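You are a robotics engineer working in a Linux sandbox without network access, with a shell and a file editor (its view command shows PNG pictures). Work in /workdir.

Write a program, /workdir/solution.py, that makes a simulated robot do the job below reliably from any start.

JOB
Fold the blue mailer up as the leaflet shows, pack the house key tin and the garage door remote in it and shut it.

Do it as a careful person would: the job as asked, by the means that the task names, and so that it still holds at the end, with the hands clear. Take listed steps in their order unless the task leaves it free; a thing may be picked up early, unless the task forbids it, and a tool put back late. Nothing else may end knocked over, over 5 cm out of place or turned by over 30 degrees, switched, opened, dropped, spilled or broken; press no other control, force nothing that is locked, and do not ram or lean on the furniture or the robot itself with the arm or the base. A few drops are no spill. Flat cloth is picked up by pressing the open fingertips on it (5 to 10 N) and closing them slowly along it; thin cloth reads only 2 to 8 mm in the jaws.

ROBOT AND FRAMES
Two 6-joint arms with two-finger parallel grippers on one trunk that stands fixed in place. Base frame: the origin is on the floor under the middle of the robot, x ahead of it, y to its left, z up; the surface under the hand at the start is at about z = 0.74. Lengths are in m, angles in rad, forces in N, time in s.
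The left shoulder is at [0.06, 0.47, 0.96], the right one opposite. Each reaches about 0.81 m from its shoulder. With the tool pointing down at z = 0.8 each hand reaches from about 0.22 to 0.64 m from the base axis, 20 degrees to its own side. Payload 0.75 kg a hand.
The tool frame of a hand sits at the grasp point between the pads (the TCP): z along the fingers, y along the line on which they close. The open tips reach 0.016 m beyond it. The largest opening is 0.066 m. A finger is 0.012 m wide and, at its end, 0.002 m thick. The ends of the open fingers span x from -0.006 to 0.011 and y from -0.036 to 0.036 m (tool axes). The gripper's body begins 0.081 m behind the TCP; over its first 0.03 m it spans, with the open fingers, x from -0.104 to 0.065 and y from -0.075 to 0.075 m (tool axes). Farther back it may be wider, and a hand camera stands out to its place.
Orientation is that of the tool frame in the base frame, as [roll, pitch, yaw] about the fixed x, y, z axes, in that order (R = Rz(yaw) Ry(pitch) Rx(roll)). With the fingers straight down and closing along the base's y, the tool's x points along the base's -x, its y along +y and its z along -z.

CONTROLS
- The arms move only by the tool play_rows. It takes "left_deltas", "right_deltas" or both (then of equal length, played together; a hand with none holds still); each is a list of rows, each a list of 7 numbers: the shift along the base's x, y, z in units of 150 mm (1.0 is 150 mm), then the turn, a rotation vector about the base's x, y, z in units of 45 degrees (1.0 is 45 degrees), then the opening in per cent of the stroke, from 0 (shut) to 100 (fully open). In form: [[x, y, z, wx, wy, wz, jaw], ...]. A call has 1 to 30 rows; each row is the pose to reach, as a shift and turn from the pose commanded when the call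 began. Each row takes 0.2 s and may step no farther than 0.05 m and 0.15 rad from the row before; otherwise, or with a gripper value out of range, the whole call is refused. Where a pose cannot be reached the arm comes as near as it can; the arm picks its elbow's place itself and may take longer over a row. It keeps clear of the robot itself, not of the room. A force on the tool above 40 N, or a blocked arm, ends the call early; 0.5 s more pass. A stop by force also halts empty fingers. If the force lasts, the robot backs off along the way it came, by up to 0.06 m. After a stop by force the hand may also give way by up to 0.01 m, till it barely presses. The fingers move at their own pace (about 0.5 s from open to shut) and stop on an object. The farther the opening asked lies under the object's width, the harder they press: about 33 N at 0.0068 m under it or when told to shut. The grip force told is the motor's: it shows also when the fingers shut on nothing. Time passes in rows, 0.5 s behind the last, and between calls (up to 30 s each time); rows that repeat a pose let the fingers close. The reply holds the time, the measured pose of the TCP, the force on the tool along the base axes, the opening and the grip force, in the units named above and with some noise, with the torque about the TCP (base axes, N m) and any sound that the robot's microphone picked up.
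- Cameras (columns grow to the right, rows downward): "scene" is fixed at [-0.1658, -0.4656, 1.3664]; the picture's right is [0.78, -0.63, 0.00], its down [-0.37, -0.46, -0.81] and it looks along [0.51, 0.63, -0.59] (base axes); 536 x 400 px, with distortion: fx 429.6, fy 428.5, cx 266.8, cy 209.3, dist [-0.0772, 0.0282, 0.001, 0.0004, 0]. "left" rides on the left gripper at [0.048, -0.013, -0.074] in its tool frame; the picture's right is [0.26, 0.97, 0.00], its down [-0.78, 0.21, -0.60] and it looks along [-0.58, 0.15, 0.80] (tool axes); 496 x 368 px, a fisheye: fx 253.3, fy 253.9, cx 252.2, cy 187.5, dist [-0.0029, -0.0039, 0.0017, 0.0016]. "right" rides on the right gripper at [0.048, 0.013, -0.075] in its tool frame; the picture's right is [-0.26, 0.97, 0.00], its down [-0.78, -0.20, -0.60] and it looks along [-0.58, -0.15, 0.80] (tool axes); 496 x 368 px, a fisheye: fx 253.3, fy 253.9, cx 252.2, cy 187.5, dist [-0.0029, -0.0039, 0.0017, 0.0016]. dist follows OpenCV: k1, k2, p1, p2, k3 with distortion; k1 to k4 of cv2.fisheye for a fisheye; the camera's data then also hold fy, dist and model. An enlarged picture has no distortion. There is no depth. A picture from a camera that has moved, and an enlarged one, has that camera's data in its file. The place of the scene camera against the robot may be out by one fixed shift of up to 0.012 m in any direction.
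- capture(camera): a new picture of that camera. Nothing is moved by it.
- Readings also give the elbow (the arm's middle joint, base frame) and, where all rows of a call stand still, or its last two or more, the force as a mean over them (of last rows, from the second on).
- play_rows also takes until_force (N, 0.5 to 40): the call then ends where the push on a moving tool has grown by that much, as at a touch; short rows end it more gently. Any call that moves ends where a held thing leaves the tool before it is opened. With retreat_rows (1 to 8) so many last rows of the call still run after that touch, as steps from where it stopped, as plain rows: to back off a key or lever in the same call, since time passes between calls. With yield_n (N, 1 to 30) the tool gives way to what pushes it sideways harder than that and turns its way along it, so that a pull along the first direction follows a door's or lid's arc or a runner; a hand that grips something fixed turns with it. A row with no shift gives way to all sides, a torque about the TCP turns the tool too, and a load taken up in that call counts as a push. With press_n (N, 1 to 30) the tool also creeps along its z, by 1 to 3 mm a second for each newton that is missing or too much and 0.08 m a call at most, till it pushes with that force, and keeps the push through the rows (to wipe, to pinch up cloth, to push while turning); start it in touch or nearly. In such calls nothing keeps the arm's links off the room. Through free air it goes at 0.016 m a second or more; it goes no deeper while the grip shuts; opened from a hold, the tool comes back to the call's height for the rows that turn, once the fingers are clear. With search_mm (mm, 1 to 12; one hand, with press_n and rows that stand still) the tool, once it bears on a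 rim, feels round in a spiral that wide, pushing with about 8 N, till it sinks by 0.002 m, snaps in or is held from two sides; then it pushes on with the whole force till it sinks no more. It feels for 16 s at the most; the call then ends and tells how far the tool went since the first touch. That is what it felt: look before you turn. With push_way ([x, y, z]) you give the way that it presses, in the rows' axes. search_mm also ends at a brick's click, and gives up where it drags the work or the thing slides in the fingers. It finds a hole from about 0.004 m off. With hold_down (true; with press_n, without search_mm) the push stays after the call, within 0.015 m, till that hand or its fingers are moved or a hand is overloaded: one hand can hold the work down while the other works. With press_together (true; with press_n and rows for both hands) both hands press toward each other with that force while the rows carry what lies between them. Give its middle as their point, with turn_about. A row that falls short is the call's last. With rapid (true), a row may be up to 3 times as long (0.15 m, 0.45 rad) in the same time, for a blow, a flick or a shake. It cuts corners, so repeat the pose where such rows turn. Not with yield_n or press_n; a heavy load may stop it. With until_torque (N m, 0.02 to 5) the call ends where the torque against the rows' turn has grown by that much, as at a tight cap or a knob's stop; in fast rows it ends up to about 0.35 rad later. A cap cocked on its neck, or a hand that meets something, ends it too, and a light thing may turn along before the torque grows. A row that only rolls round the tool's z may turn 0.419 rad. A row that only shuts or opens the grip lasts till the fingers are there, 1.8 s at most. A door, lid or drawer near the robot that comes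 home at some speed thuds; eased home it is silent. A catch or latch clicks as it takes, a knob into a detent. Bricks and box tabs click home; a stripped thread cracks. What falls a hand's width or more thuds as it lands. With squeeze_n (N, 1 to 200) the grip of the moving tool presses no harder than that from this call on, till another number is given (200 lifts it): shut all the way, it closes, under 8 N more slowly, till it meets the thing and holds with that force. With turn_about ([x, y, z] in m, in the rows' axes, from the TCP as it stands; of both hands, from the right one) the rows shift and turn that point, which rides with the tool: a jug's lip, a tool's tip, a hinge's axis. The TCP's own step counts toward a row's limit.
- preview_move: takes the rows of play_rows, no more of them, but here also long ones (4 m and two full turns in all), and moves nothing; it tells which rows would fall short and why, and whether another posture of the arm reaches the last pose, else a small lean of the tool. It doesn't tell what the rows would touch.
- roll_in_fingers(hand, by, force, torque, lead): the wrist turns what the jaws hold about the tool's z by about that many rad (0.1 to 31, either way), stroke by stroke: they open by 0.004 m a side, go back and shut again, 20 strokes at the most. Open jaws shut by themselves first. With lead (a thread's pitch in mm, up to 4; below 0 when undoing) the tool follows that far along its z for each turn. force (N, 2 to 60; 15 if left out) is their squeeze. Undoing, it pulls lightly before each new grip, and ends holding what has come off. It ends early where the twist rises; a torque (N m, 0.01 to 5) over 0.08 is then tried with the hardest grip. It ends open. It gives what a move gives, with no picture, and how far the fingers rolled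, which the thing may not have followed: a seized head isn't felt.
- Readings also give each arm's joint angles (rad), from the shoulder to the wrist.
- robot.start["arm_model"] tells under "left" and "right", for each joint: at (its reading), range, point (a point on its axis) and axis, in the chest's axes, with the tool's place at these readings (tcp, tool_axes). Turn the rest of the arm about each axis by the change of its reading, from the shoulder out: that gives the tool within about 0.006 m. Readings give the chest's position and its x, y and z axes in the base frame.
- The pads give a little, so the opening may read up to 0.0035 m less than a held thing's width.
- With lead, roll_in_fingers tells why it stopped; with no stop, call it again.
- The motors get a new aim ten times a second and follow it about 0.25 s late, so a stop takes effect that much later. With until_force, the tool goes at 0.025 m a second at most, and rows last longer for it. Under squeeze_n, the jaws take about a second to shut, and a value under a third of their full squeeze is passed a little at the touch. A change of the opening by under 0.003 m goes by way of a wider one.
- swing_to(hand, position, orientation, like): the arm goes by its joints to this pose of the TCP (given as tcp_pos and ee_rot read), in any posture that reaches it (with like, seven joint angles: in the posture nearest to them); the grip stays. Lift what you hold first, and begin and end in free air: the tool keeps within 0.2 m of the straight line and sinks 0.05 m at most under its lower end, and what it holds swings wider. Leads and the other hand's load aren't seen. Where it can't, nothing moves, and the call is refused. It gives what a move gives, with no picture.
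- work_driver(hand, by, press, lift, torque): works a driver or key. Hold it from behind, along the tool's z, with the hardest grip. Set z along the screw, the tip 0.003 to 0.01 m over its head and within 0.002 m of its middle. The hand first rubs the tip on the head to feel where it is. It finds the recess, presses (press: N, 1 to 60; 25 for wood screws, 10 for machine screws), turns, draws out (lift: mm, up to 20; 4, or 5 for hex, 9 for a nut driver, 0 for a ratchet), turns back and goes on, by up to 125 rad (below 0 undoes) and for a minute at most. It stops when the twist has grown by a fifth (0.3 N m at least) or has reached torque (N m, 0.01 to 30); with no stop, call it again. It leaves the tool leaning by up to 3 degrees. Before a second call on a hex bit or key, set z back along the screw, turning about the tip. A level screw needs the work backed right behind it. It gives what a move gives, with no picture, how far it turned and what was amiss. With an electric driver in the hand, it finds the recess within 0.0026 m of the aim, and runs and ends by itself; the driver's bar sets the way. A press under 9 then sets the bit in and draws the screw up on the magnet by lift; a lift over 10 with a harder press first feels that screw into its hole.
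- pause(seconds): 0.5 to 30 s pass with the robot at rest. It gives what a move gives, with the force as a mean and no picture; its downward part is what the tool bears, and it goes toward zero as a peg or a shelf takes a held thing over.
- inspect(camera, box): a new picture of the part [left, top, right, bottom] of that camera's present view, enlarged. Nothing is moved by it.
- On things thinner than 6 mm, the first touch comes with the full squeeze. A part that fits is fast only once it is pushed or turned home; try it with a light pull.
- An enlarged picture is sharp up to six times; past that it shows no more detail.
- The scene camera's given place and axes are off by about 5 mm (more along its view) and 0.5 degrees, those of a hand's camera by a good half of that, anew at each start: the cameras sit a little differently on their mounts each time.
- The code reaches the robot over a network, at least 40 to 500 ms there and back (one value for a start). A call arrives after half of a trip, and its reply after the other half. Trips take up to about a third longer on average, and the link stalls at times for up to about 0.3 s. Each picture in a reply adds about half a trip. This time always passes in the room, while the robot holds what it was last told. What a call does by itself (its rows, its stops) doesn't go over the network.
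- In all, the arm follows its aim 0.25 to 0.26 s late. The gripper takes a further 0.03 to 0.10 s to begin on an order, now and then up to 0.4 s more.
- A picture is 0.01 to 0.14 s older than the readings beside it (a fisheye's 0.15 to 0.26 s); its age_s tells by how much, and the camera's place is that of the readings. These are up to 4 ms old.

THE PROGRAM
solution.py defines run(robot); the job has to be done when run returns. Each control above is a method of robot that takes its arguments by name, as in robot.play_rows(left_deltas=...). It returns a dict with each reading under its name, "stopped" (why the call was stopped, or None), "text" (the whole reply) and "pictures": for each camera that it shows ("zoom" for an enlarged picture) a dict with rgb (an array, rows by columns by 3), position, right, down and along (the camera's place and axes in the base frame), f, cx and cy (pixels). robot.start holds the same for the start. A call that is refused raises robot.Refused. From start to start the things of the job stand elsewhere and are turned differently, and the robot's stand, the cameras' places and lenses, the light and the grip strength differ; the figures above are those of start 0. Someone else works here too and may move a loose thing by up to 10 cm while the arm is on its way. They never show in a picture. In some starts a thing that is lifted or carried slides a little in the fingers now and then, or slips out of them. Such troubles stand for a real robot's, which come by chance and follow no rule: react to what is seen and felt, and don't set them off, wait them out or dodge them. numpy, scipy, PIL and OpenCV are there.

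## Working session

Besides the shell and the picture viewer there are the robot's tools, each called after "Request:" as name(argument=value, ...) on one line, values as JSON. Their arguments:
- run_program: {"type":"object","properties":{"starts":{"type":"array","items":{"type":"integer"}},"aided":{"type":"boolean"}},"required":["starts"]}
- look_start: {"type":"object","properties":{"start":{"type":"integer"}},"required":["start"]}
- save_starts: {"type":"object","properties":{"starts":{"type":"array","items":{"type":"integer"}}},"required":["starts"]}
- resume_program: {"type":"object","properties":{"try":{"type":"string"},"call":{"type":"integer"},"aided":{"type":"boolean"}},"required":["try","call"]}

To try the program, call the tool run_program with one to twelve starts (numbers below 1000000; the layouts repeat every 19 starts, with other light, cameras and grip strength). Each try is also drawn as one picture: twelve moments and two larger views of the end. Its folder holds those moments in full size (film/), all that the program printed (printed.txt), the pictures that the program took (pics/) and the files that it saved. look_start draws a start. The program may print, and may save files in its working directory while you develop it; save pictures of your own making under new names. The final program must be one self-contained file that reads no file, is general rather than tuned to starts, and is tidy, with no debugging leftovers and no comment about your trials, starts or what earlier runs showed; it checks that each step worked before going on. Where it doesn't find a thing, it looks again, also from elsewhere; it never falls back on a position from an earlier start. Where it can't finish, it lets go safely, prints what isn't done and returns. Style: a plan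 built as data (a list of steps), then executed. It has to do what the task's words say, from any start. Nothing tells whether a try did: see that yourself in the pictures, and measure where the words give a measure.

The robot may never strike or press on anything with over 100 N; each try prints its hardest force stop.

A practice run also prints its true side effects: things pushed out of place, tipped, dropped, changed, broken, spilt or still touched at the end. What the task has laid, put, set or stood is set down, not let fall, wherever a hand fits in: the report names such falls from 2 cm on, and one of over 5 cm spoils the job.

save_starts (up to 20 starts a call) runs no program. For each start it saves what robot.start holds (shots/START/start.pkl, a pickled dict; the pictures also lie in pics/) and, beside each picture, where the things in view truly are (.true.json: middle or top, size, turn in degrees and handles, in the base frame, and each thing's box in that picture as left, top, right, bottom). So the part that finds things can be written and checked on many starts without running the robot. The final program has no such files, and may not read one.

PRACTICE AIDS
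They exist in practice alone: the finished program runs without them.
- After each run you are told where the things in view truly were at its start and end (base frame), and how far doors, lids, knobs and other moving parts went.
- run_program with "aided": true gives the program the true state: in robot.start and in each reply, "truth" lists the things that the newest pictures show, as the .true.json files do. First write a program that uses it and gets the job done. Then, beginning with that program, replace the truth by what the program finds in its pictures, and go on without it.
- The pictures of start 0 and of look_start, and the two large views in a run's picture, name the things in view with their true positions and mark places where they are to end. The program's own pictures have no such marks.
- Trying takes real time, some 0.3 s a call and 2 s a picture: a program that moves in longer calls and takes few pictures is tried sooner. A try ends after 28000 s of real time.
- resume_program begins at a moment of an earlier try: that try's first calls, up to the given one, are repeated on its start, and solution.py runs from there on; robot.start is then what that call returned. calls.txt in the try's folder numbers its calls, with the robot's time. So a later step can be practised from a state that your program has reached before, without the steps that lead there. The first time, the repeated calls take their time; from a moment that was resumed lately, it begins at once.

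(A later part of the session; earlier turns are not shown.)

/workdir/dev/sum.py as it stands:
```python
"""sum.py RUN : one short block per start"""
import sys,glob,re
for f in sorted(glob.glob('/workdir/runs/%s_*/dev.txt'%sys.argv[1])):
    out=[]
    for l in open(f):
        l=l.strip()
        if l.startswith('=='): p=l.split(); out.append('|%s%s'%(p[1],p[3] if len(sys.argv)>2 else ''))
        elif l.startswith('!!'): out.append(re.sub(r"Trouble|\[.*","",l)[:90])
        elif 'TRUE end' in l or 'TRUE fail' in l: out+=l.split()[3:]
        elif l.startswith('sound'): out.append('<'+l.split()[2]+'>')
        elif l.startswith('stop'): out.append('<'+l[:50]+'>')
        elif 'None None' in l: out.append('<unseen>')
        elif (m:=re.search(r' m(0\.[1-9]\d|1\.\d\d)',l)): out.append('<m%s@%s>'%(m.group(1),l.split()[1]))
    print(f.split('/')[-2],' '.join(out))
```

Request:
run_program(starts=[1,11,14,2,7,16,9,5], aided=true)

```text
start 1: the program ran to its end; ended at 758 s after 429 calls; force stops 0; side effects: none; picture: runs/068_start1/film.png
truly, at the start (base frame, m): blue mailer middle [0.414, 0.057, 0.742], turned -152.0 degrees; house key tin middle [0.474, 0.298, 0.748], turned 161.0 degrees; blue mailer inside top [0.416, 0.053, 0.743], turned -152.0 degrees; garage door remote middle [0.366, -0.28, 0.748], turned -37.0 degrees; blue mailer right back ear middle [0.36, -0.055, 0.742], turned to -0.0 degrees (shut 90.0, open 0.0); blue mailer right lid wing middle [0.402, -0.118, 0.742], turned to -0.0 degrees (shut 90.0, open 0.0); blue mailer left front ear middle [0.468, 0.169, 0.742], turned to -0.0 degrees (shut 90.0, open 0.0); blue mailer right wall top middle [0.286, -0.011, 0.742], turned to -0.0 degrees (shut 90.0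, open 0.0); blue mailer right inner wall middle [0.258, -0.026, 0.742], turned to -0.0 degrees (shut 90.0, open 0.0); blue mailer front wall middle [0.379, 0.123, 0.742], turned to -0.0 degrees (shut 90.0, open 0.0); blue mailer right outer wall middle [0.315, 0.004, 0.742], turned to -0.1 degrees (shut 90.0, open 0.0); blue mailer lid middle [0.484, -0.075, 0.742], turned to -0.0 degrees (shut 90.0, open 0.0); blue mailer back wall middle [0.449, -0.01, 0.742], turned to -0.1 degrees (shut 90.0, open 0.0); blue mailer left outer wall middle [0.513, 0.109, 0.742], turned to -0.0 degrees (shut 90.0, open 0.0); blue mailer tuck flap middle [0.517, -0.137, 0.742], turned to 0.0 degrees (shut 90.0, open 0.0); blue mailer left wall top middle [0.542, 0.125, 0.742], turned to -0.0 degrees (shut 90.0, open 0.0)
truly, at the end (base frame, m): blue mailer middle [0.382, 0.006, 0.741], turned -97.0 degrees; house key tin middle [0.382, -0.026, 0.751], turned -7.0 degrees; blue mailer left wall top middle [0.392, 0.086, 0.8], turned to 90.3 degrees (shut 90.0, open 0.0); blue mailer left lid wing middle [0.408, 0.07, 0.783], turned to 103.3 degrees (shut 90.0, open 0.0); blue mailer left back ear middle [0.428, 0.081, 0.774], turned to 89.5 degrees (shut 90.0, open 0.0); blue mailer left outer wall middle [0.392, 0.089, 0.771], turned to 89.5 degrees (shut 90.0, open 0.0); blue mailer left inner wall middle [0.391, 0.082, 0.771], turned to 89.0 degrees (shut 90.0, open 0.0); blue mailer right wall top middle [0.372, -0.074, 0.8], turned to 90.2 degrees (shut 90.0, open 0.0); blue mailer lid middle [0.402, 0.003, 0.804], turned to 99.5 degrees (shut 90.0, open 0.0); blue mailer tuck flap middle [0.349, 0.01, 0.787], turned to 76.1 degrees (shut 90.0, open 0.0); blue mailer back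 wall middle [0.437, -0.001, 0.769], turned to 71.5 degrees (shut 90.0, open 0.0); blue mailer right lid wing middle [0.392, -0.059, 0.785], turned to 116.5 degrees (shut 90.0, open 0.0); blue mailer right outer wall middle [0.372, -0.077, 0.771], turned to 89.5 degrees (shut 90.0, open 0.0); blue mailer front wall middle [0.336, 0.012, 0.77], turned to 89.5 degrees (shut 90.0, open 0.0); blue mailer right back ear middle [0.408, -0.078, 0.774], turned to 89.2 degrees (shut 90.0, open 0.0); ball knob middle [0.345, -0.42, 0.757], turned -90.0 degrees
truly, parts that move: blue mailer right back ear turns from 90 (shut) to 0 (open) degrees: -0 at the start, -54.1 to 95.5 on the way, 89.2 at the end; blue mailer right lid wing turns from 90 (shut) to 0 (open) degrees: -0 at the start, -0 to 172 on the way, 116.5 at the end; blue mailer left front ear turns from 90 (shut) to 0 (open) degrees: -0 at the start, -86.3 to 145 on the way, 89.4 at the end; blue mailer right wall top turns from 90 (shut) to 0 (open) degrees: -0 at the start, -0 to 97.3 on the way, 90.2 at the end; blue mailer right inner wall turns from 90 (shut) to 0 (open) degrees: -0 at the start, -0 to 90.9 on the way, 89.1 at the end; blue mailer front wall turns from 90 (shut) to 0 (open) degrees: -0 at the start, -0.1 to 158 on the way, 89.5 at the end; blue mailer right outer wall turns from 90 (shut) to 0 (open) degrees: -0.1 at the start, -0.1 to 90.6 on the way, 89.5 at the end; blue mailer lid turns from 90 (shut) to 0 (open) degrees: -0 at the start, -107 to 109.2 on the way, 99.5 at the end
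t 757.4

start 11: the program ran to its end; ended at 845 s after 443 calls; force stops 0; side effects: none; picture: runs/068_start11/film.png
truly, at the start (base frame, m): blue mailer middle [0.37, 0.053, 0.741], turned -97.0 degrees; house key tin middle [0.443, 0.358, 0.748], turned 157.0 degrees; blue mailer inside top [0.373, 0.052, 0.743], turned -97.0 degrees; garage door remote middle [0.381, -0.262, 0.748], turned -5.0 degrees; blue mailer right wall top middle [0.353, -0.091, 0.741], turned to -0.0 degrees (shut 90.0, open 0.0); blue mailer right outer wall middle [0.356, -0.059, 0.741], turned to -0.0 degrees (shut 90.0, open 0.0); blue mailer right inner wall middle [0.349, -0.122, 0.741], turned to -0.0 degrees (shut 90.0, open 0.0); blue mailer right front ear middle [0.284, -0.038, 0.741], turned to -0.0 degrees (shut 90.0, open 0.0); blue mailer right back ear middle [0.431, -0.055, 0.741], turned to 0.0 degrees (shut 90.0, open 0.0); blue mailer front wall middle [0.295, 0.062, 0.741], turned to 0.0 degrees (shut 90.0, open 0.0); blue mailer back wall middle [0.445, 0.044, 0.741], turned to -0.0 degrees (shut 90.0, open 0.0); blue mailer right lid wing middle [0.507, -0.057, 0.741], turned to 0.0 degrees (shut 90.0, open 0.0); blue mailer lid middle [0.518, 0.035, 0.741], turned to -0.0 degrees (shut 90.0, open 0.0); blue mailer left front ear middle [0.308, 0.161, 0.741], turned to -0.0 degrees (shut 90.0, open 0.0); blue mailer left outer wall middle [0.383, 0.164, 0.741], turned to -0.0 degrees (shut 90.0, open 0.0); blue mailer left wall top middle [0.387, 0.197, 0.741], turned to -0.0 degrees (shut 90.0, open 0.0)
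truly, at the end (base frame, m): blue mailer middle [0.372, 0.004, 0.741], turned -97.0 degrees; house key tin middle [0.365, -0.029, 0.751], turned -7.0 degrees; blue mailer left wall top middle [0.382, 0.083, 0.799], turned to 94.4 degrees (shut 90.0, open 0.0); blue mailer left lid wing middle [0.378, 0.071, 0.785], turned to 103.3 degrees (shut 90.0, open 0.0); blue mailer left outer wall middle [0.382, 0.087, 0.771], turned to 89.5 degrees (shut 90.0, open 0.0); blue mailer left inner wall middle [0.381, 0.079, 0.771], turned to 84.9 degrees (shut 90.0, open 0.0); blue mailer left front ear middle [0.355, 0.086, 0.769], turned to 89.4 degrees (shut 90.0, open 0.0); blue mailer right wall top middle [0.362, -0.076, 0.799], turned to 93.5 degrees (shut 90.0, open 0.0); blue mailer lid middle [0.373, 0.004, 0.805], turned to 81.4 degrees (shut 90.0, open 0.0); blue mailer tuck flap middle [0.329, 0.009, 0.785], turned to 97.1 degrees (shut 90.0, open 0.0); blue mailer right lid wing middle [0.362, -0.063, 0.785], turned to 103.3 degrees (shut 90.0, open 0.0); blue mailer back wall middle [0.418, -0.002, 0.771], turned to 91.3 degrees (shut 90.0, open 0.0); blue mailer front wall middle [0.325, 0.009, 0.77], turned to 88.9 degrees (shut 90.0, open 0.0); blue mailer right front ear middle [0.336, -0.073, 0.769], turned to 89.4 degrees (shut 90.0, open 0.0); blue mailer right outer wall middle [0.362, -0.079, 0.771], turned to 89.5 degrees (shut 90.0, open 0.0); blue mailer right inner wall middle [0.363, -0.072, 0.771], turned to 85.7 degrees (shut 90.0, open 0.0)
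truly, parts that move: blue mailer right wall top turns from 90 (shut) to 0 (open) degrees: -0 at the start, -0 to 98.5 on the way, 93.5 at the end; blue mailer right outer wall turns from 90 (shut) to 0 (open) degrees: -0 at the start, -0 to 90.5 on the way, 89.5 at the end; blue mailer right inner wall turns from 90 (shut) to 0 (open) degrees: -0 at the start, -0 to 110.7 on the way, 85.7 at the end; blue mailer right front ear turns from 90 (shut) to 0 (open) degrees: -0 at the start, -42.7 to 148.6 on the way, 89.4 at the end; blue mailer right back ear turns from 90 (shut) to 0 (open) degrees: 0 at the start, -57.9 to 172 on the way, 89.4 at the end; blue mailer front wall turns from 90 (shut) to 0 (open) degrees: 0 at the start, -1.7 to 150.7 on the way, 88.9 at the end; blue mailer back wall turns from 90 (shut) to 0 (open) degrees: -0 at the start, -0.3 to 157 on the way, 91.3 at the end; blue mailer right lid wing turns from 90 (shut) to 0 (open) degrees: 0 at the start, -5.5 to 172 on the way, 103.3 at the end
t 844.0

start 14: the program ran to its end; ended at 939 s after 443 calls; force stops 0; side effects: none; picture: runs/068_start14/film.png
truly, at the start (base frame, m): blue mailer middle [0.412, 0.165, 0.742], turned -74.0 degrees; house key tin middle [0.389, 0.427, 0.748], turned 95.0 degrees; blue mailer inside top [0.416, 0.167, 0.743], turned -74.0 degrees; garage door remote middle [0.373, -0.275, 0.748], turned -129.0 degrees; blue mailer left back ear middle [0.456, 0.282, 0.742], turned to 0.0 degrees (shut 90.0, open 0.0); blue mailer left wall top middle [0.372, 0.305, 0.742], turned to -0.0 degrees (shut 90.0, open 0.0); blue mailer left inner wall middle [0.364, 0.335, 0.742], turned to -0.0 degrees (shut 90.0, open 0.0); blue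 mailer left outer wall middle [0.381, 0.274, 0.742], turned to -0.0 degrees (shut 90.0, open 0.0); blue mailer left lid wing middle [0.53, 0.295, 0.742], turned to -0.0 degrees (shut 90.0, open 0.0); blue mailer back wall middle [0.485, 0.186, 0.742], turned to -0.0 degrees (shut 90.0, open 0.0); blue mailer left front ear middle [0.313, 0.242, 0.742], turned to -0.0 degrees (shut 90.0, open 0.0); blue mailer lid middle [0.556, 0.206, 0.742], turned to -0.0 degrees (shut 90.0, open 0.0); blue mailer right front ear middle [0.368, 0.049, 0.742], turned to -0.0 degrees (shut 90.0, open 0.0); blue mailer tuck flap middle [0.623, 0.225, 0.742], turned to 0.0 degrees (shut 90.0, open 0.0); blue mailer front wall middle [0.339, 0.145, 0.742], turned to -0.0 degrees (shut 90.0, open 0.0); blue mailer right wall top middle [0.451, 0.026, 0.742], turned to -0.0 degrees (shut 90.0, open 0.0)
truly, at the end (base frame, m): blue mailer middle [0.38, 0.003, 0.741], turned -91.0 degrees; house key tin middle [0.379, -0.023, 0.751], turned -2.0 degrees; blue mailer left wall top middle [0.382, 0.083, 0.8], turned to 89.7 degrees (shut 90.0, open 0.0); blue mailer left outer wall middle [0.382, 0.086, 0.771], turned to 89.5 degrees (shut 90.0, open 0.0); blue mailer left lid wing middle [0.381, 0.07, 0.783], turned to 103.3 degrees (shut 90.0, open 0.0); blue mailer left inner wall middle [0.382, 0.079, 0.771], turned to 89.6 degrees (shut 90.0, open 0.0); blue mailer right wall top middle [0.378, -0.078, 0.8], turned to 89.7 degrees (shut 90.0, open 0.0); blue mailer lid middle [0.38, 0.003, 0.803], turned to 84.1 degrees (shut 90.0, open 0.0); blue mailer right lid wing middle [0.378, -0.06, 0.784], turned to 114.9 degrees (shut 90.0, open 0.0); blue mailer tuck flap middle [0.336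, 0.004, 0.781], turned to 95.1 degrees (shut 90.0, open 0.0); blue mailer back wall middle [0.426, 0.002, 0.771], turned to 91.3 degrees (shut 90.0, open 0.0); blue mailer right outer wall middle [0.378, -0.081, 0.771], turned to 89.5 degrees (shut 90.0, open 0.0); blue mailer front wall middle [0.333, 0.004, 0.77], turned to 89.1 degrees (shut 90.0, open 0.0); ball knob middle [0.345, -0.42, 0.757], turned -90.0 degrees; leaflet middle [0.768, 0.087, 0.873], turned -96.0 degrees; tube vase middle [0.445, -0.455, 0.818], turned -90.0 degrees
truly, parts that move: blue mailer left back ear turns from 90 (shut) to 0 (open) degrees: 0 at the start, -32.6 to 128.2 on the way, 89.3 at the end; blue mailer left wall top turns from 90 (shut) to 0 (open) degrees: -0 at the start, -0 to 91.1 on the way, 89.7 at the end; blue mailer left inner wall turns from 90 (shut) to 0 (open) degrees: -0 at the start, -0 to 109.6 on the way, 89.6 at the end; blue mailer left outer wall turns from 90 (shut) to 0 (open) degrees: -0 at the start, -2.1 to 90.5 on the way, 89.5 at the end; blue mailer left lid wing turns from 90 (shut) to 0 (open) degrees: -0 at the start, -0 to 172 on the way, 103.3 at the end; blue mailer back wall turns from 90 (shut) to 0 (open) degrees: -0 at the start, -0.5 to 150 on the way, 91.3 at the end; blue mailer left front ear turns from 90 (shut) to 0 (open) degrees: -0 at the start, -85.8 to 142.1 on the way, 89.4 at the end; blue mailer lid turns from 90 (shut) to 0 (open) degrees: -0 at the start, -103.7 to 84.1 on the way, 84.1 at the end
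t 937.0

start 2: the program ran to its end; ended at 905 s after 444 calls; force stops 0; side effects: none; picture: runs/068_start2/film.png
truly, at the start (base frame, m): blue mailer middle [0.394, 0.107, 0.741], turned -54.0 degrees; house key tin middle [0.391, 0.442, 0.748], turned -40.0 degrees; blue mailer inside top [0.397, 0.109, 0.743], turned -54.0 degrees; garage door remote middle [0.477, -0.295, 0.748], turned 120.0 degrees; blue mailer right front ear middle [0.392, -0.017, 0.741], turned to -0.0 degrees (shut 90.0, open 0.0); blue mailer left lid wing middle [0.46, 0.27, 0.741], turned to 0.0 degrees (shut 90.0, open 0.0); blue mailer front wall middle [0.333, 0.063, 0.741], turned to 0.0 degrees (shut 90.0, open 0.0); blue mailer right outer wall middle [0.46, 0.016, 0.741], turned to -0.0 degrees (shut 90.0, open 0.0); blue mailer right wall top middle [0.479, -0.01, 0.741], turned to -0.0 degrees (shut 90.0, open 0.0); blue mailer left back ear middle [0.395, 0.231, 0.741], turned to 0.0 degrees (shut 90.0, open 0.0); blue mailer right inner wall middle [0.497, -0.036, 0.741], turned to -0.0 degrees (shut 90.0, open 0.0); blue mailer left inner wall middle [0.29, 0.25, 0.741], turned to -0.0 degrees (shut 90.0, open 0.0); blue mailer left wall top middle [0.308, 0.224, 0.741], turned to -0.0 degrees (shut 90.0, open 0.0); blue mailer left outer wall middle [0.327, 0.198, 0.741], turned to -0.0 degrees (shut 90.0, open 0.0); blue mailer lid middle [0.515, 0.195, 0.741], turned to -0.0 degrees (shut 90.0, open 0.0); blue mailer tuck flap middle [0.571, 0.236, 0.741], turned to -0.0 degrees (shut 90.0, open 0.0)
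truly, at the end (base frame, m): blue mailer middle [0.39, 0.016, 0.741], turned -91.0 degrees; house key tin middle [0.39, -0.01, 0.751], turned 179.0 degrees; blue mailer inside top [0.394, 0.016, 0.743], turned -91.0 degrees; garage door remote middle [0.4, 0.047, 0.751], turned 0.0 degrees; blue mailer tuck flap middle [0.373, 0.016, 0.868], turned to 41.7 degrees (shut 90.0, open 0.0); blue mailer right lid wing middle [0.41, -0.052, 0.817], turned to 103.4 degrees (shut 90.0, open 0.0); blue mailer right wall top middle [0.388, -0.065, 0.799], turned to 93.3 degrees (shut 90.0, open 0.0); blue mailer left lid wing middle [0.414, 0.082, 0.817], turned to 103.2 degrees (shut 90.0, open 0.0); blue mailer left wall top middle [0.392, 0.096, 0.799], turned to 92.4 degrees (shut 90.0, open 0.0); blue mailer right front ear middle [0.358, -0.064, 0.771], turned to 89.3 degrees (shut 90.0, open 0.0); blue mailer right outer wall middle [0.388, -0.068, 0.771], turned to 89.4 degrees (shut 90.0, open 0.0); blue mailer right inner wall middle [0.388, -0.061, 0.771], turned to 86.0 degrees (shut 90.0, open 0.0); blue mailer lid middle [0.427, 0.015, 0.83], turned to 60.8 degrees (shut 90.0, open 0.0); blue mailer right back ear middle [0.425, -0.065, 0.774], turned to 89.1 degrees (shut 90.0, open 0.0); blue mailer left back ear middle [0.429, 0.095, 0.774], turned to 89.2 degrees (shut 90.0, open 0.0); blue mailer left outer wall middle [0.392, 0.099, 0.771], turned to 89.4 degrees (shut 90.0, open 0.0)
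truly, parts that move: blue mailer right front ear turns from 90 (shut) to 0 (open) degrees: -0 at the start, -97.7 to 149.1 on the way, 89.3 at the end; blue mailer left lid wing turns from 90 (shut) to 0 (open) degrees: 0 at the start, -3.5 to 172 on the way, 103.2 at the end; blue mailer front wall turns from 90 (shut) to 0 (open) degrees: 0 at the start, -1.3 to 155.6 on the way, 84.4 at the end; blue mailer right outer wall turns from 90 (shut) to 0 (open) degrees: -0 at the start, -1.4 to 90.6 on the way, 89.4 at the end; blue mailer right wall top turns from 90 (shut) to 0 (open) degrees: -0 at the start, -0 to 97.4 on the way, 93.3 at the end; blue mailer left back ear turns from 90 (shut) to 0 (open) degrees: 0 at the start, -36.3 to 172 on the way, 89.2 at the end; blue mailer right inner wall turns from 90 (shut) to 0 (open) degrees: -0 at the start, -0 to 95.8 on the way, 86 at the end; blue mailer left inner wall turns from 90 (shut) to 0 (open) degrees: -0 at the start, -0 to 108.9 on the way, 86.9 at the end
t 904.4

start 7: the program ran to its end; ended at 881 s after 475 calls; force stops 0; side effects: none; picture: runs/068_start7/film.png
truly, at the start (base frame, m): blue mailer middle [0.357, 0.106, 0.742], turned -113.0 degrees; house key tin middle [0.491, 0.293, 0.75], turned -102.0 degrees; blue mailer inside top [0.361, 0.104, 0.743], turned -113.0 degrees; garage door remote middle [0.457, -0.238, 0.748], turned 4.0 degrees; blue mailer right inner wall middle [0.288, -0.056, 0.742], turned to -0.0 degrees (shut 90.0, open 0.0); blue mailer right wall top middle [0.3, -0.028, 0.742], turned to -0.0 degrees (shut 90.0, open 0.0); blue mailer right back ear middle [0.386, -0.015, 0.741], turned to 0.0 degrees (shut 90.0, open 0.0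); blue mailer right outer wall middle [0.313, 0.002, 0.742], turned to -0.0 degrees (shut 90.0, open 0.0); blue mailer right lid wing middle [0.458, -0.039, 0.741], turned to 0.0 degrees (shut 90.0, open 0.0); blue mailer left inner wall middle [0.427, 0.268, 0.742], turned to -0.0 degrees (shut 90.0, open 0.0); blue mailer right front ear middle [0.25, 0.043, 0.742], turned to -0.0 degrees (shut 90.0, open 0.0); blue mailer left wall top middle [0.415, 0.239, 0.742], turned to -0.0 degrees (shut 90.0, open 0.0); blue mailer left outer wall middle [0.402, 0.209, 0.742], turned to 0.0 degrees (shut 90.0, open 0.0); blue mailer back wall middle [0.427, 0.076, 0.741], turned to 0.0 degrees (shut 90.0, open 0.0); blue mailer left front ear middle [0.329, 0.227, 0.742], turned to -0.0 degrees (shut 90.0, open 0.0); blue mailer left back ear middle [0.465, 0.168, 0.741], turned to 0.0 degrees (shut 90.0, open 0.0)
truly, at the end (base frame, m): blue mailer middle [0.385, -0.006, 0.741], turned -86.0 degrees; house key tin middle [0.386, -0.044, 0.751], turned -177.0 degrees; blue mailer inside top [0.389, -0.006, 0.743], turned -86.0 degrees; garage door remote middle [0.389, 0.02, 0.751], turned -176.0 degrees; blue mailer tuck flap middle [0.34, -0.01, 0.864], turned to 38.3 degrees (shut 90.0, open 0.0); blue mailer right lid wing middle [0.389, -0.073, 0.816], turned to 103.4 degrees (shut 90.0, open 0.0); blue mailer right wall top middle [0.391, -0.086, 0.799], turned to 93.5 degrees (shut 90.0, open 0.0); blue mailer left lid wing middle [0.379, 0.061, 0.816], turned to 103.3 degrees (shut 90.0, open 0.0); blue mailer left wall top middle [0.379, 0.074, 0.799], turned to 94.1 degrees (shut 90.0, open 0.0); blue mailer lid middle [0.398, -0.005, 0.831], turned to 44.8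 degrees (shut 90.0, open 0.0); blue mailer right outer wall middle [0.391, -0.089, 0.771], turned to 89.5 degrees (shut 90.0, open 0.0); blue mailer right inner wall middle [0.391, -0.082, 0.771], turned to 85.8 degrees (shut 90.0, open 0.0); blue mailer left outer wall middle [0.379, 0.077, 0.771], turned to 89.5 degrees (shut 90.0, open 0.0); blue mailer left inner wall middle [0.379, 0.07, 0.771], turned to 85.2 degrees (shut 90.0, open 0.0); blue mailer left front ear middle [0.353, 0.072, 0.769], turned to 89.4 degrees (shut 90.0, open 0.0); blue mailer front wall middle [0.339, -0.01, 0.77], turned to 90.2 degrees (shut 90.0, open 0.0)
truly, parts that move: blue mailer right inner wall turns from 90 (shut) to 0 (open) degrees: -0 at the start, -0 to 112.1 on the way, 85.8 at the end; blue mailer right wall top turns from 90 (shut) to 0 (open) degrees: -0 at the start, -0.1 to 98.6 on the way, 93.5 at the end; blue mailer right back ear turns from 90 (shut) to 0 (open) degrees: 0 at the start, -58.7 to 172 on the way, 89.4 at the end; blue mailer right outer wall turns from 90 (shut) to 0 (open) degrees: -0 at the start, -0.2 to 90.5 on the way, 89.5 at the end; blue mailer right lid wing turns from 90 (shut) to 0 (open) degrees: 0 at the start, -0.1 to 172 on the way, 103.4 at the end; blue mailer left inner wall turns from 90 (shut) to 0 (open) degrees: -0 at the start, -0 to 111.9 on the way, 85.2 at the end; blue mailer right front ear turns from 90 (shut) to 0 (open) degrees: -0 at the start, -53.3 to 148.8 on the way, 89.4 at the end; blue mailer left wall top turns from 90 (shut) to 0 (open) degrees: -0 at the start, -0 to 98.1 on the way, 94.1 at the end
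t 881.2

start 16: the program ran to its end; ended at 769 s after 406 calls; force stops 0; side effects: none; picture: runs/068_start16/film.png
truly, at the start (base frame, m): blue mailer middle [0.407, 0.115, 0.742], turned -139.0 degrees; house key tin middle [0.452, 0.313, 0.748], turned -60.0 degrees; blue mailer inside top [0.409, 0.112, 0.743], turned -139.0 degrees; garage door remote middle [0.322, -0.259, 0.748], turned -159.0 degrees; blue mailer front wall middle [0.357, 0.172, 0.742], turned to -0.0 degrees (shut 90.0, open 0.0); blue mailer left front ear middle [0.433, 0.237, 0.742], turned to -0.0 degrees (shut 90.0, open 0.0); blue mailer right back ear middle [0.38, -0.006, 0.742], turned to -0.0 degrees (shut 90.0, open 0.0); blue mailer right lid wing middle [0.435, -0.058, 0.742], turned to -0.0 degrees (shut 90.0, open 0.0); blue mailer right inner wall middle [0.274, -0.001, 0.742], turned to -0.0 degrees (shut 90.0, open 0.0); blue mailer right wall top middle [0.298, 0.02, 0.742], turned to -0.0 degrees (shut 90.0, open 0.0); blue mailer right outer wall middle [0.322, 0.041, 0.742], turned to -0.0 degrees (shut 90.0, open 0.0); blue mailer left outer wall middle [0.491, 0.189, 0.742], turned to -0.0 degrees (shut 90.0, open 0.0); blue mailer right front ear middle [0.283, 0.105, 0.742], turned to -0.0 degrees (shut 90.0, open 0.0); blue mailer left wall top middle [0.516, 0.211, 0.742], turned to -0.0 degrees (shut 90.0, open 0.0); blue mailer back wall middle [0.457, 0.058, 0.742], turned to -0.0 degrees (shut 90.0, open 0.0); blue mailer lid middle [0.505, 0.003, 0.742], turned to -0.0 degrees (shut 90.0, open 0.0)
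truly, at the end (base frame, m): blue mailer middle [0.373, 0.007, 0.741], turned -99.0 degrees; house key tin middle [0.417, 0.418, 0.748], turned -9.0 degrees; blue mailer inside top [0.377, 0.006, 0.743], turned -99.0 degrees; garage door remote middle [0.379, -0.306, 0.748], turned -170.0 degrees; blue mailer right wall top middle [0.36, -0.073, 0.799], turned to 90.9 degrees (shut 90.0, open 0.0); blue mailer right lid wing middle [0.439, -0.098, 0.824], turned to -1.1 degrees (shut 90.0, open 0.0); blue mailer right outer wall middle [0.359, -0.076, 0.771], turned to 89.5 degrees (shut 90.0, open 0.0); blue mailer right inner wall middle [0.36, -0.069, 0.771], turned to 88.4 degrees (shut 90.0, open 0.0); blue mailer left inner wall middle [0.394, 0.135, 0.773], turned to 48.7 degrees (shut 90.0, open 0.0); blue mailer left front ear middle [0.36, 0.094, 0.769], turned to 77.2 degrees (shut 90.0, open 0.0); blue mailer front wall middle [0.327, 0.014, 0.77], turned to 89.7 degrees (shut 90.0, open 0.0); blue mailer left lid wing middle [0.469, 0.085, 0.824], turned to 0.8 degrees (shut 90.0, open 0.0); blue mailer lid middle [0.454, -0.007, 0.824], turned to -57.6 degrees (shut 90.0, open 0.0); blue mailer left back ear middle [0.417, 0.092, 0.769], turned to 53.8 degrees (shut 90.0, open 0.0); blue mailer left wall top middle [0.396, 0.147, 0.745], turned to 70.5 degrees (shut 90.0, open 0.0); blue mailer left outer wall middle [0.391, 0.118, 0.742], turned to 0.0 degrees (shut 90.0, open 0.0)
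truly, parts that move: blue mailer front wall turns from 90 (shut) to 0 (open) degrees: -0 at the start, -1.4 to 158.2 on the way, 89.7 at the end; blue mailer left front ear turns from 90 (shut) to 0 (open) degrees: -0 at the start, -68.6 to 149.6 on the way, 77.2 at the end; blue mailer right back ear turns from 90 (shut) to 0 (open) degrees: -0 at the start, -50.4 to 172 on the way, 89.4 at the end; blue mailer right lid wing turns from 90 (shut) to 0 (open) degrees: -0 at the start, -4.1 to 7.7 on the way, -1.1 at the end; blue mailer right inner wall turns from 90 (shut) to 0 (open) degrees: -0 at the start, -0 to 111.5 on the way, 88.4 at the end; blue mailer right wall top turns from 90 (shut) to 0 (open) degrees: -0 at the start, -0.2 to 95 on the way, 90.9 at the end; blue mailer right outer wall turns from 90 (shut) to 0 (open) degrees: -0 at the start, -1.9 to 90.6 on the way, 89.5 at the end; blue mailer left outer wall turns from 90 (shut) to 0 (open) degrees: -0 at the start, -5.7 to 14.6 on the way, 0 at the end
Could not fold the left side: the left tab has not clicked home
Could not fold the left side: the left tab has not clicked home
Not done: fold the left side; pack the tin; pack the remote; fold the wings in; tuck the flap in and shut the lid
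t 769.1

start 9: the program ran to its end; ended at 790 s after 445 calls; force stops 0; side effects: none; picture: runs/068_start9/film.png
truly, at the start (base frame, m): blue mailer middle [0.345, 0.101, 0.741], turned -62.0 degrees; house key tin middle [0.365, 0.396, 0.748], turned -152.0 degrees; blue mailer inside top [0.348, 0.103, 0.743], turned -62.0 degrees; garage door remote middle [0.459, -0.233, 0.748], turned -95.0 degrees; blue mailer right front ear middle [0.327, -0.022, 0.741], turned to -0.0 degrees (shut 90.0, open 0.0); blue mailer right outer wall middle [0.398, 0.002, 0.741], turned to -0.0 degrees (shut 90.0, open 0.0); blue mailer right wall top middle [0.414, -0.027, 0.741], turned to -0.0 degrees (shut 90.0, open 0.0); blue mailer right inner wall middle [0.429, -0.054, 0.741], turned to -0.0 degrees (shut 90.0, open 0.0); blue mailer left lid wing middle [0.432, 0.253, 0.741], turned to 0.0 degrees (shut 90.0, open 0.0); blue mailer left back ear middle [0.363, 0.224, 0.741], turned to 0.0 degrees (shut 90.0, open 0.0); blue mailer front wall middle [0.279, 0.065, 0.741], turned to 0.0 degrees (shut 90.0, open 0.0); blue mailer right back ear middle [0.457, 0.048, 0.741], turned to 0.0 degrees (shut 90.0, open 0.0); blue mailer left wall top middle [0.276, 0.228, 0.741], turned to -0.0 degrees (shut 90.0, open 0.0); blue mailer left inner wall middle [0.261, 0.256, 0.741], turned to -0.0 degrees (shut 90.0, open 0.0); blue mailer left outer wall middle [0.292, 0.2, 0.741], turned to -0.0 degrees (shut 90.0, open 0.0); blue mailer back wall middle [0.412, 0.137, 0.741], turned to -0.0 degrees (shut 90.0, open 0.0)
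truly, at the end (base frame, m): blue mailer middle [0.388, 0.003, 0.741], turned -98.0 degrees; house key tin middle [0.387, -0.032, 0.751], turned -7.0 degrees; blue mailer left wall top middle [0.399, 0.082, 0.8], turned to 90.2 degrees (shut 90.0, open 0.0); blue mailer left back ear middle [0.434, 0.077, 0.774], turned to 89.4 degrees (shut 90.0, open 0.0); blue mailer left lid wing middle [0.414, 0.067, 0.783], turned to 103.2 degrees (shut 90.0, open 0.0); blue mailer left outer wall middle [0.399, 0.086, 0.771], turned to 89.5 degrees (shut 90.0, open 0.0); blue mailer left inner wall middle [0.398, 0.079, 0.771], turned to 89.1 degrees (shut 90.0, open 0.0); blue mailer left front ear middle [0.372, 0.086, 0.769], turned to 89.3 degrees (shut 90.0, open 0.0); blue mailer right wall top middle [0.378, -0.077, 0.8], turned to 90.1 degrees (shut 90.0, open 0.0); blue mailer lid middle [0.408, 0.0, 0.803], turned to 99.7 degrees (shut 90.0, open 0.0); blue mailer right lid wing middle [0.398, -0.062, 0.785], turned to 116.9 degrees (shut 90.0, open 0.0); blue mailer tuck flap middle [0.355, 0.007, 0.787], turned to 75.6 degrees (shut 90.0, open 0.0); blue mailer back wall middle [0.443, -0.005, 0.769], turned to 71.6 degrees (shut 90.0, open 0.0); blue mailer right outer wall middle [0.377, -0.08, 0.771], turned to 89.5 degrees (shut 90.0, open 0.0); blue mailer right inner wall middle [0.378, -0.073, 0.771], turned to 89.2 degrees (shut 90.0, open 0.0); blue mailer right back ear middle [0.413, -0.081, 0.774], turned to 89.2 degrees (shut 90.0, open 0.0)
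truly, parts that move: blue mailer right front ear turns from 90 (shut) to 0 (open) degrees: -0 at the start, -57.7 to 147.8 on the way, 89.3 at the end; blue mailer right outer wall turns from 90 (shut) to 0 (open) degrees: -0 at the start, -0 to 90.6 on the way, 89.5 at the end; blue mailer right wall top turns from 90 (shut) to 0 (open) degrees: -0 at the start, -0.6 to 95.6 on the way, 90.1 at the end; blue mailer right inner wall turns from 90 (shut) to 0 (open) degrees: -0 at the start, -0 to 110.4 on the way, 89.2 at the end; blue mailer left lid wing turns from 90 (shut) to 0 (open) degrees: 0 at the start, -0.2 to 172 on the way, 103.2 at the end; blue mailer left back ear turns from 90 (shut) to 0 (open) degrees: 0 at the start, -58.5 to 172 on the way, 89.4 at the end; blue mailer front wall turns from 90 (shut) to 0 (open) degrees: 0 at the start, -1.9 to 153.8 on the way, 88.8 at the end; blue mailer right back ear turns from 90 (shut) to 0 (open) degrees: 0 at the start, -58.5 to 101.1 on the way, 89.2 at the end
t 789.0

start 5: the program ran to its end; ended at 675 s after 334 calls; force stops 0; side effects: none; picture: runs/068_start5/film.png
truly, at the start (base frame, m): blue mailer middle [0.311, 0.112, 0.741], turned -76.0 degrees; house key tin middle [0.419, 0.461, 0.748], turned 177.0 degrees; blue mailer inside top [0.315, 0.113, 0.743], turned -76.0 degrees; garage door remote middle [0.348, -0.242, 0.748], turned 40.0 degrees; blue mailer right front ear middle [0.264, -0.003, 0.741], turned to -0.0 degrees (shut 90.0, open 0.0); blue mailer right outer wall middle [0.338, 0.003, 0.741], turned to -0.0 degrees (shut 90.0, open 0.0); blue mailer right wall top middle [0.346, -0.029, 0.741], turned to -0.0 degrees (shut 90.0, open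 0.0); blue mailer right inner wall middle [0.354, -0.059, 0.741], turned to -0.0 degrees (shut 90.0, open 0.0); blue mailer front wall middle [0.238, 0.093, 0.741], turned to 0.0 degrees (shut 90.0, open 0.0); blue mailer right back ear middle [0.407, 0.033, 0.741], turned to 0.0 degrees (shut 90.0, open 0.0); blue mailer left back ear middle [0.358, 0.227, 0.741], turned to 0.0 degrees (shut 90.0, open 0.0); blue mailer left lid wing middle [0.433, 0.238, 0.741], turned to 0.0 degrees (shut 90.0, open 0.0); blue mailer left wall top middle [0.275, 0.252, 0.741], turned to -0.0 degrees (shut 90.0, open 0.0); blue mailer left outer wall middle [0.283, 0.221, 0.741], turned to -0.0 degrees (shut 90.0, open 0.0); blue mailer left inner wall middle [0.267, 0.283, 0.741], turned to -0.0 degrees (shut 90.0, open 0.0); blue mailer back wall middle [0.384, 0.13, 0.741], turned to -0.0 degrees (shut 90.0, open 0.0)
truly, at the end (base frame, m): blue mailer middle [0.376, 0.009, 0.741], turned -99.0 degrees; house key tin middle [0.419, 0.461, 0.748], turned 177.0 degrees; blue mailer inside top [0.38, 0.008, 0.743], turned -99.0 degrees; garage door remote middle [0.38, -0.3, 0.748], turned 10.0 degrees; blue mailer right wall top middle [0.363, -0.071, 0.799], turned to 95.0 degrees (shut 90.0, open 0.0); blue mailer left wall top middle [0.388, 0.088, 0.799], turned to 94.1 degrees (shut 90.0, open 0.0); blue mailer right front ear middle [0.299, -0.067, 0.769], turned to -69.1 degrees (shut 90.0, open 0.0); blue mailer left outer wall middle [0.389, 0.091, 0.771], turned to 89.5 degrees (shut 90.0, open 0.0); blue mailer right outer wall middle [0.363, -0.074, 0.771], turned to 89.0 degrees (shut 90.0, open 0.0); blue mailer right inner wall middle [0.364, -0.067, 0.771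], turned to 84.3 degrees (shut 90.0, open 0.0); blue mailer left inner wall middle [0.388, 0.084, 0.771], turned to 85.1 degrees (shut 90.0, open 0.0); blue mailer right back ear middle [0.403, -0.077, 0.775], turned to 88.8 degrees (shut 90.0, open 0.0); blue mailer left back ear middle [0.428, 0.081, 0.775], turned to 89.6 degrees (shut 90.0, open 0.0); blue mailer front wall middle [0.331, 0.016, 0.77], turned to 91.2 degrees (shut 90.0, open 0.0); blue mailer right lid wing middle [0.476, -0.101, 0.8], turned to 0.4 degrees (shut 90.0, open 0.0); blue mailer back wall middle [0.434, -0.001, 0.768], turned to 64.7 degrees (shut 90.0, open 0.0)
truly, parts that move: blue mailer right front ear turns from 90 (shut) to 0 (open) degrees: -0 at the start, -95.1 to -0 on the way, -69.1 at the end; blue mailer right outer wall turns from 90 (shut) to 0 (open) degrees: -0 at the start, -0 to 90.6 on the way, 89 at the end; blue mailer right wall top turns from 90 (shut) to 0 (open) degrees: -0 at the start, -0.4 to 95.1 on the way, 95 at the end; blue mailer right inner wall turns from 90 (shut) to 0 (open) degrees: -0 at the start, -0 to 101.3 on the way, 84.3 at the end; blue mailer front wall turns from 90 (shut) to 0 (open) degrees: 0 at the start, -2.5 to 159 on the way, 91.2 at the end; blue mailer right back ear turns from 90 (shut) to 0 (open) degrees: 0 at the start, -31.8 to 97.5 on the way, 88.8 at the end; blue mailer left back ear turns from 90 (shut) to 0 (open) degrees: 0 at the start, -32.9 to 172 on the way, 89.6 at the end; blue mailer left lid wing turns from 90 (shut) to 0 (open) degrees: 0 at the start, 0 to 1.7 on the way, 1.1 at the end
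Could not fold the left side: the mailer does not look as it should
Could not fold the left side: the mailer does not look as it should
Not done: fold the left side; pack the tin; pack the remote; fold the wings in; tuck the flap in and shut the lid
t 674.6
```

```bash
cd /workdir; ls; wc -l src/*.py; python3 dev/sum.py 068 | head -150
```

```text
dev
mk
pics
runs
shots
solution.py
src
src_065
src_066
start0
  188 src/a_geom.py
  243 src/b_arm.py
  265 src/c_look.py
  619 src/d_job.py
 1315 total
068_start1 |0 |1 |2 |3 |4 back=88 front=94 LFE=-33 lid=-56 RBE=-29 RFE=-31 |5 front=90 LBE=99 |6 |7 LFE=73 lid=-59 RBE=51 |8 |9 <click> RI=85 RT=94 |10 <m0.10@v25> <click> LI=85 LT=94 |11 |12 |13 back=68 LW=172 lid=12 RW=104 |14
068_start11 |0 |1 |2 |3 |4 back=89 front=95 LFE=-30 lid=-58 RBE=-31 RFE=-18 |5 back=77 front=90 LBE=76 |6 |7 back=89 LFE=74 RBE=99 |8 |9 <click> RI=85 RT=94 |10 <click> LI=85 LT=95 |11 |12 |13 back=89 LW=172 lid=-10 RW=104 |14
068_start14 |0 |1 |2 |3 |4 back=85 front=95 LFE=-29 lid=-53 RBE=-16 RFE=-26 |5 back=72 front=90 LBE=72 lid=-56 |6 |7 back=85 LFE=73 RBE=99 |8 |9 <click> RI=89 RT=90 |10 <click> LI=89 LT=90 |11 |12 |13 LW=172 lid=-6 RW=104 |14
068_start16 |0 |1 |2 |3 |4 back=87 front=95 LFE=-33 lid=-55 RBE=-27 RFE=-33 |5 front=91 LBE=53 |6 |7 LFE=77 RBE=99 |8 |9 <click> RI=85 RT=94 |10 !! ('the left tab has not clicked home')  back=88 |10 !! ('the left tab has not clicked home')  back=91 LBE=54 LFE=77 LI=49
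068_start2 |0 |1 |2 |3 |4 back=85 front=96 LFE=-28 lid=-53 RBE=-16 RFE=-32 |5 back=82 front=90 LBE=99 lid=-56 |6 |7 back=85 LFE=77 RBE=51 |8 |9 <click> RI=85 RT=94 |10 <click> <m0.14@v29> LI=85 LT=94 |11 <m0.14@v30> <m0.12@v35> |12 <m0.11@v37> <m0.10@v40> <m0.15@v42> |13 <m0.15@v44> back=68 LW=172 lid=10 RW=104 |14 !! ('the lid does not stay shut') 
068_start5 |0 |1 |2 |3 |4 back=85 front=95 LFE=-35 lid=-54 RBE=-16 RFE=-35 |5 front=90 LBE=99 |6 |7 LFE=75 lid=-57 RBE=53 |8 |9 <click> RI=84 RT=95 |10 <m0.12@v29> <m0.19@v30> <click> <m0.22@v31> <m0.22@v32> <m0.22@v33> !! ('the mailer does not look as it should')  LI=85 LT=94 |10 <m0.15@v34> <m0.14@v35> <m0.21@v36> <m0.21@v37> <m0.21@v38> !! ('the mailer does not look as it should') 
068_start7 |0 |1 |2 |3 |4 back=89 front=95 LFE=-31 lid=-55 RBE=-32 RFE=-24 |5 front=90 LBE=98 lid=-58 |6 |7 LFE=74 RBE=98 |8 |9 <click> RI=85 RT=94 |10 <click> LI=85 LT=94 |11 <unseen> |12 |13 LW=172 lid=-10 RW=104 |14 !! ('the lid does not stay shut') 
068_start9 |0 |1 |2 |3 |4 back=89 front=95 LFE=-25 lid=-58 RBE=-32 RFE=-25 |5 front=90 LBE=98 |6 |7 LFE=75 RBE=55 |8 |9 <click> RI=85 RT=94 |10 <click> LI=85 LT=94 |11 <m0.12@v32> |12 |13 LW=172 lid=11 RW=104 |14
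```

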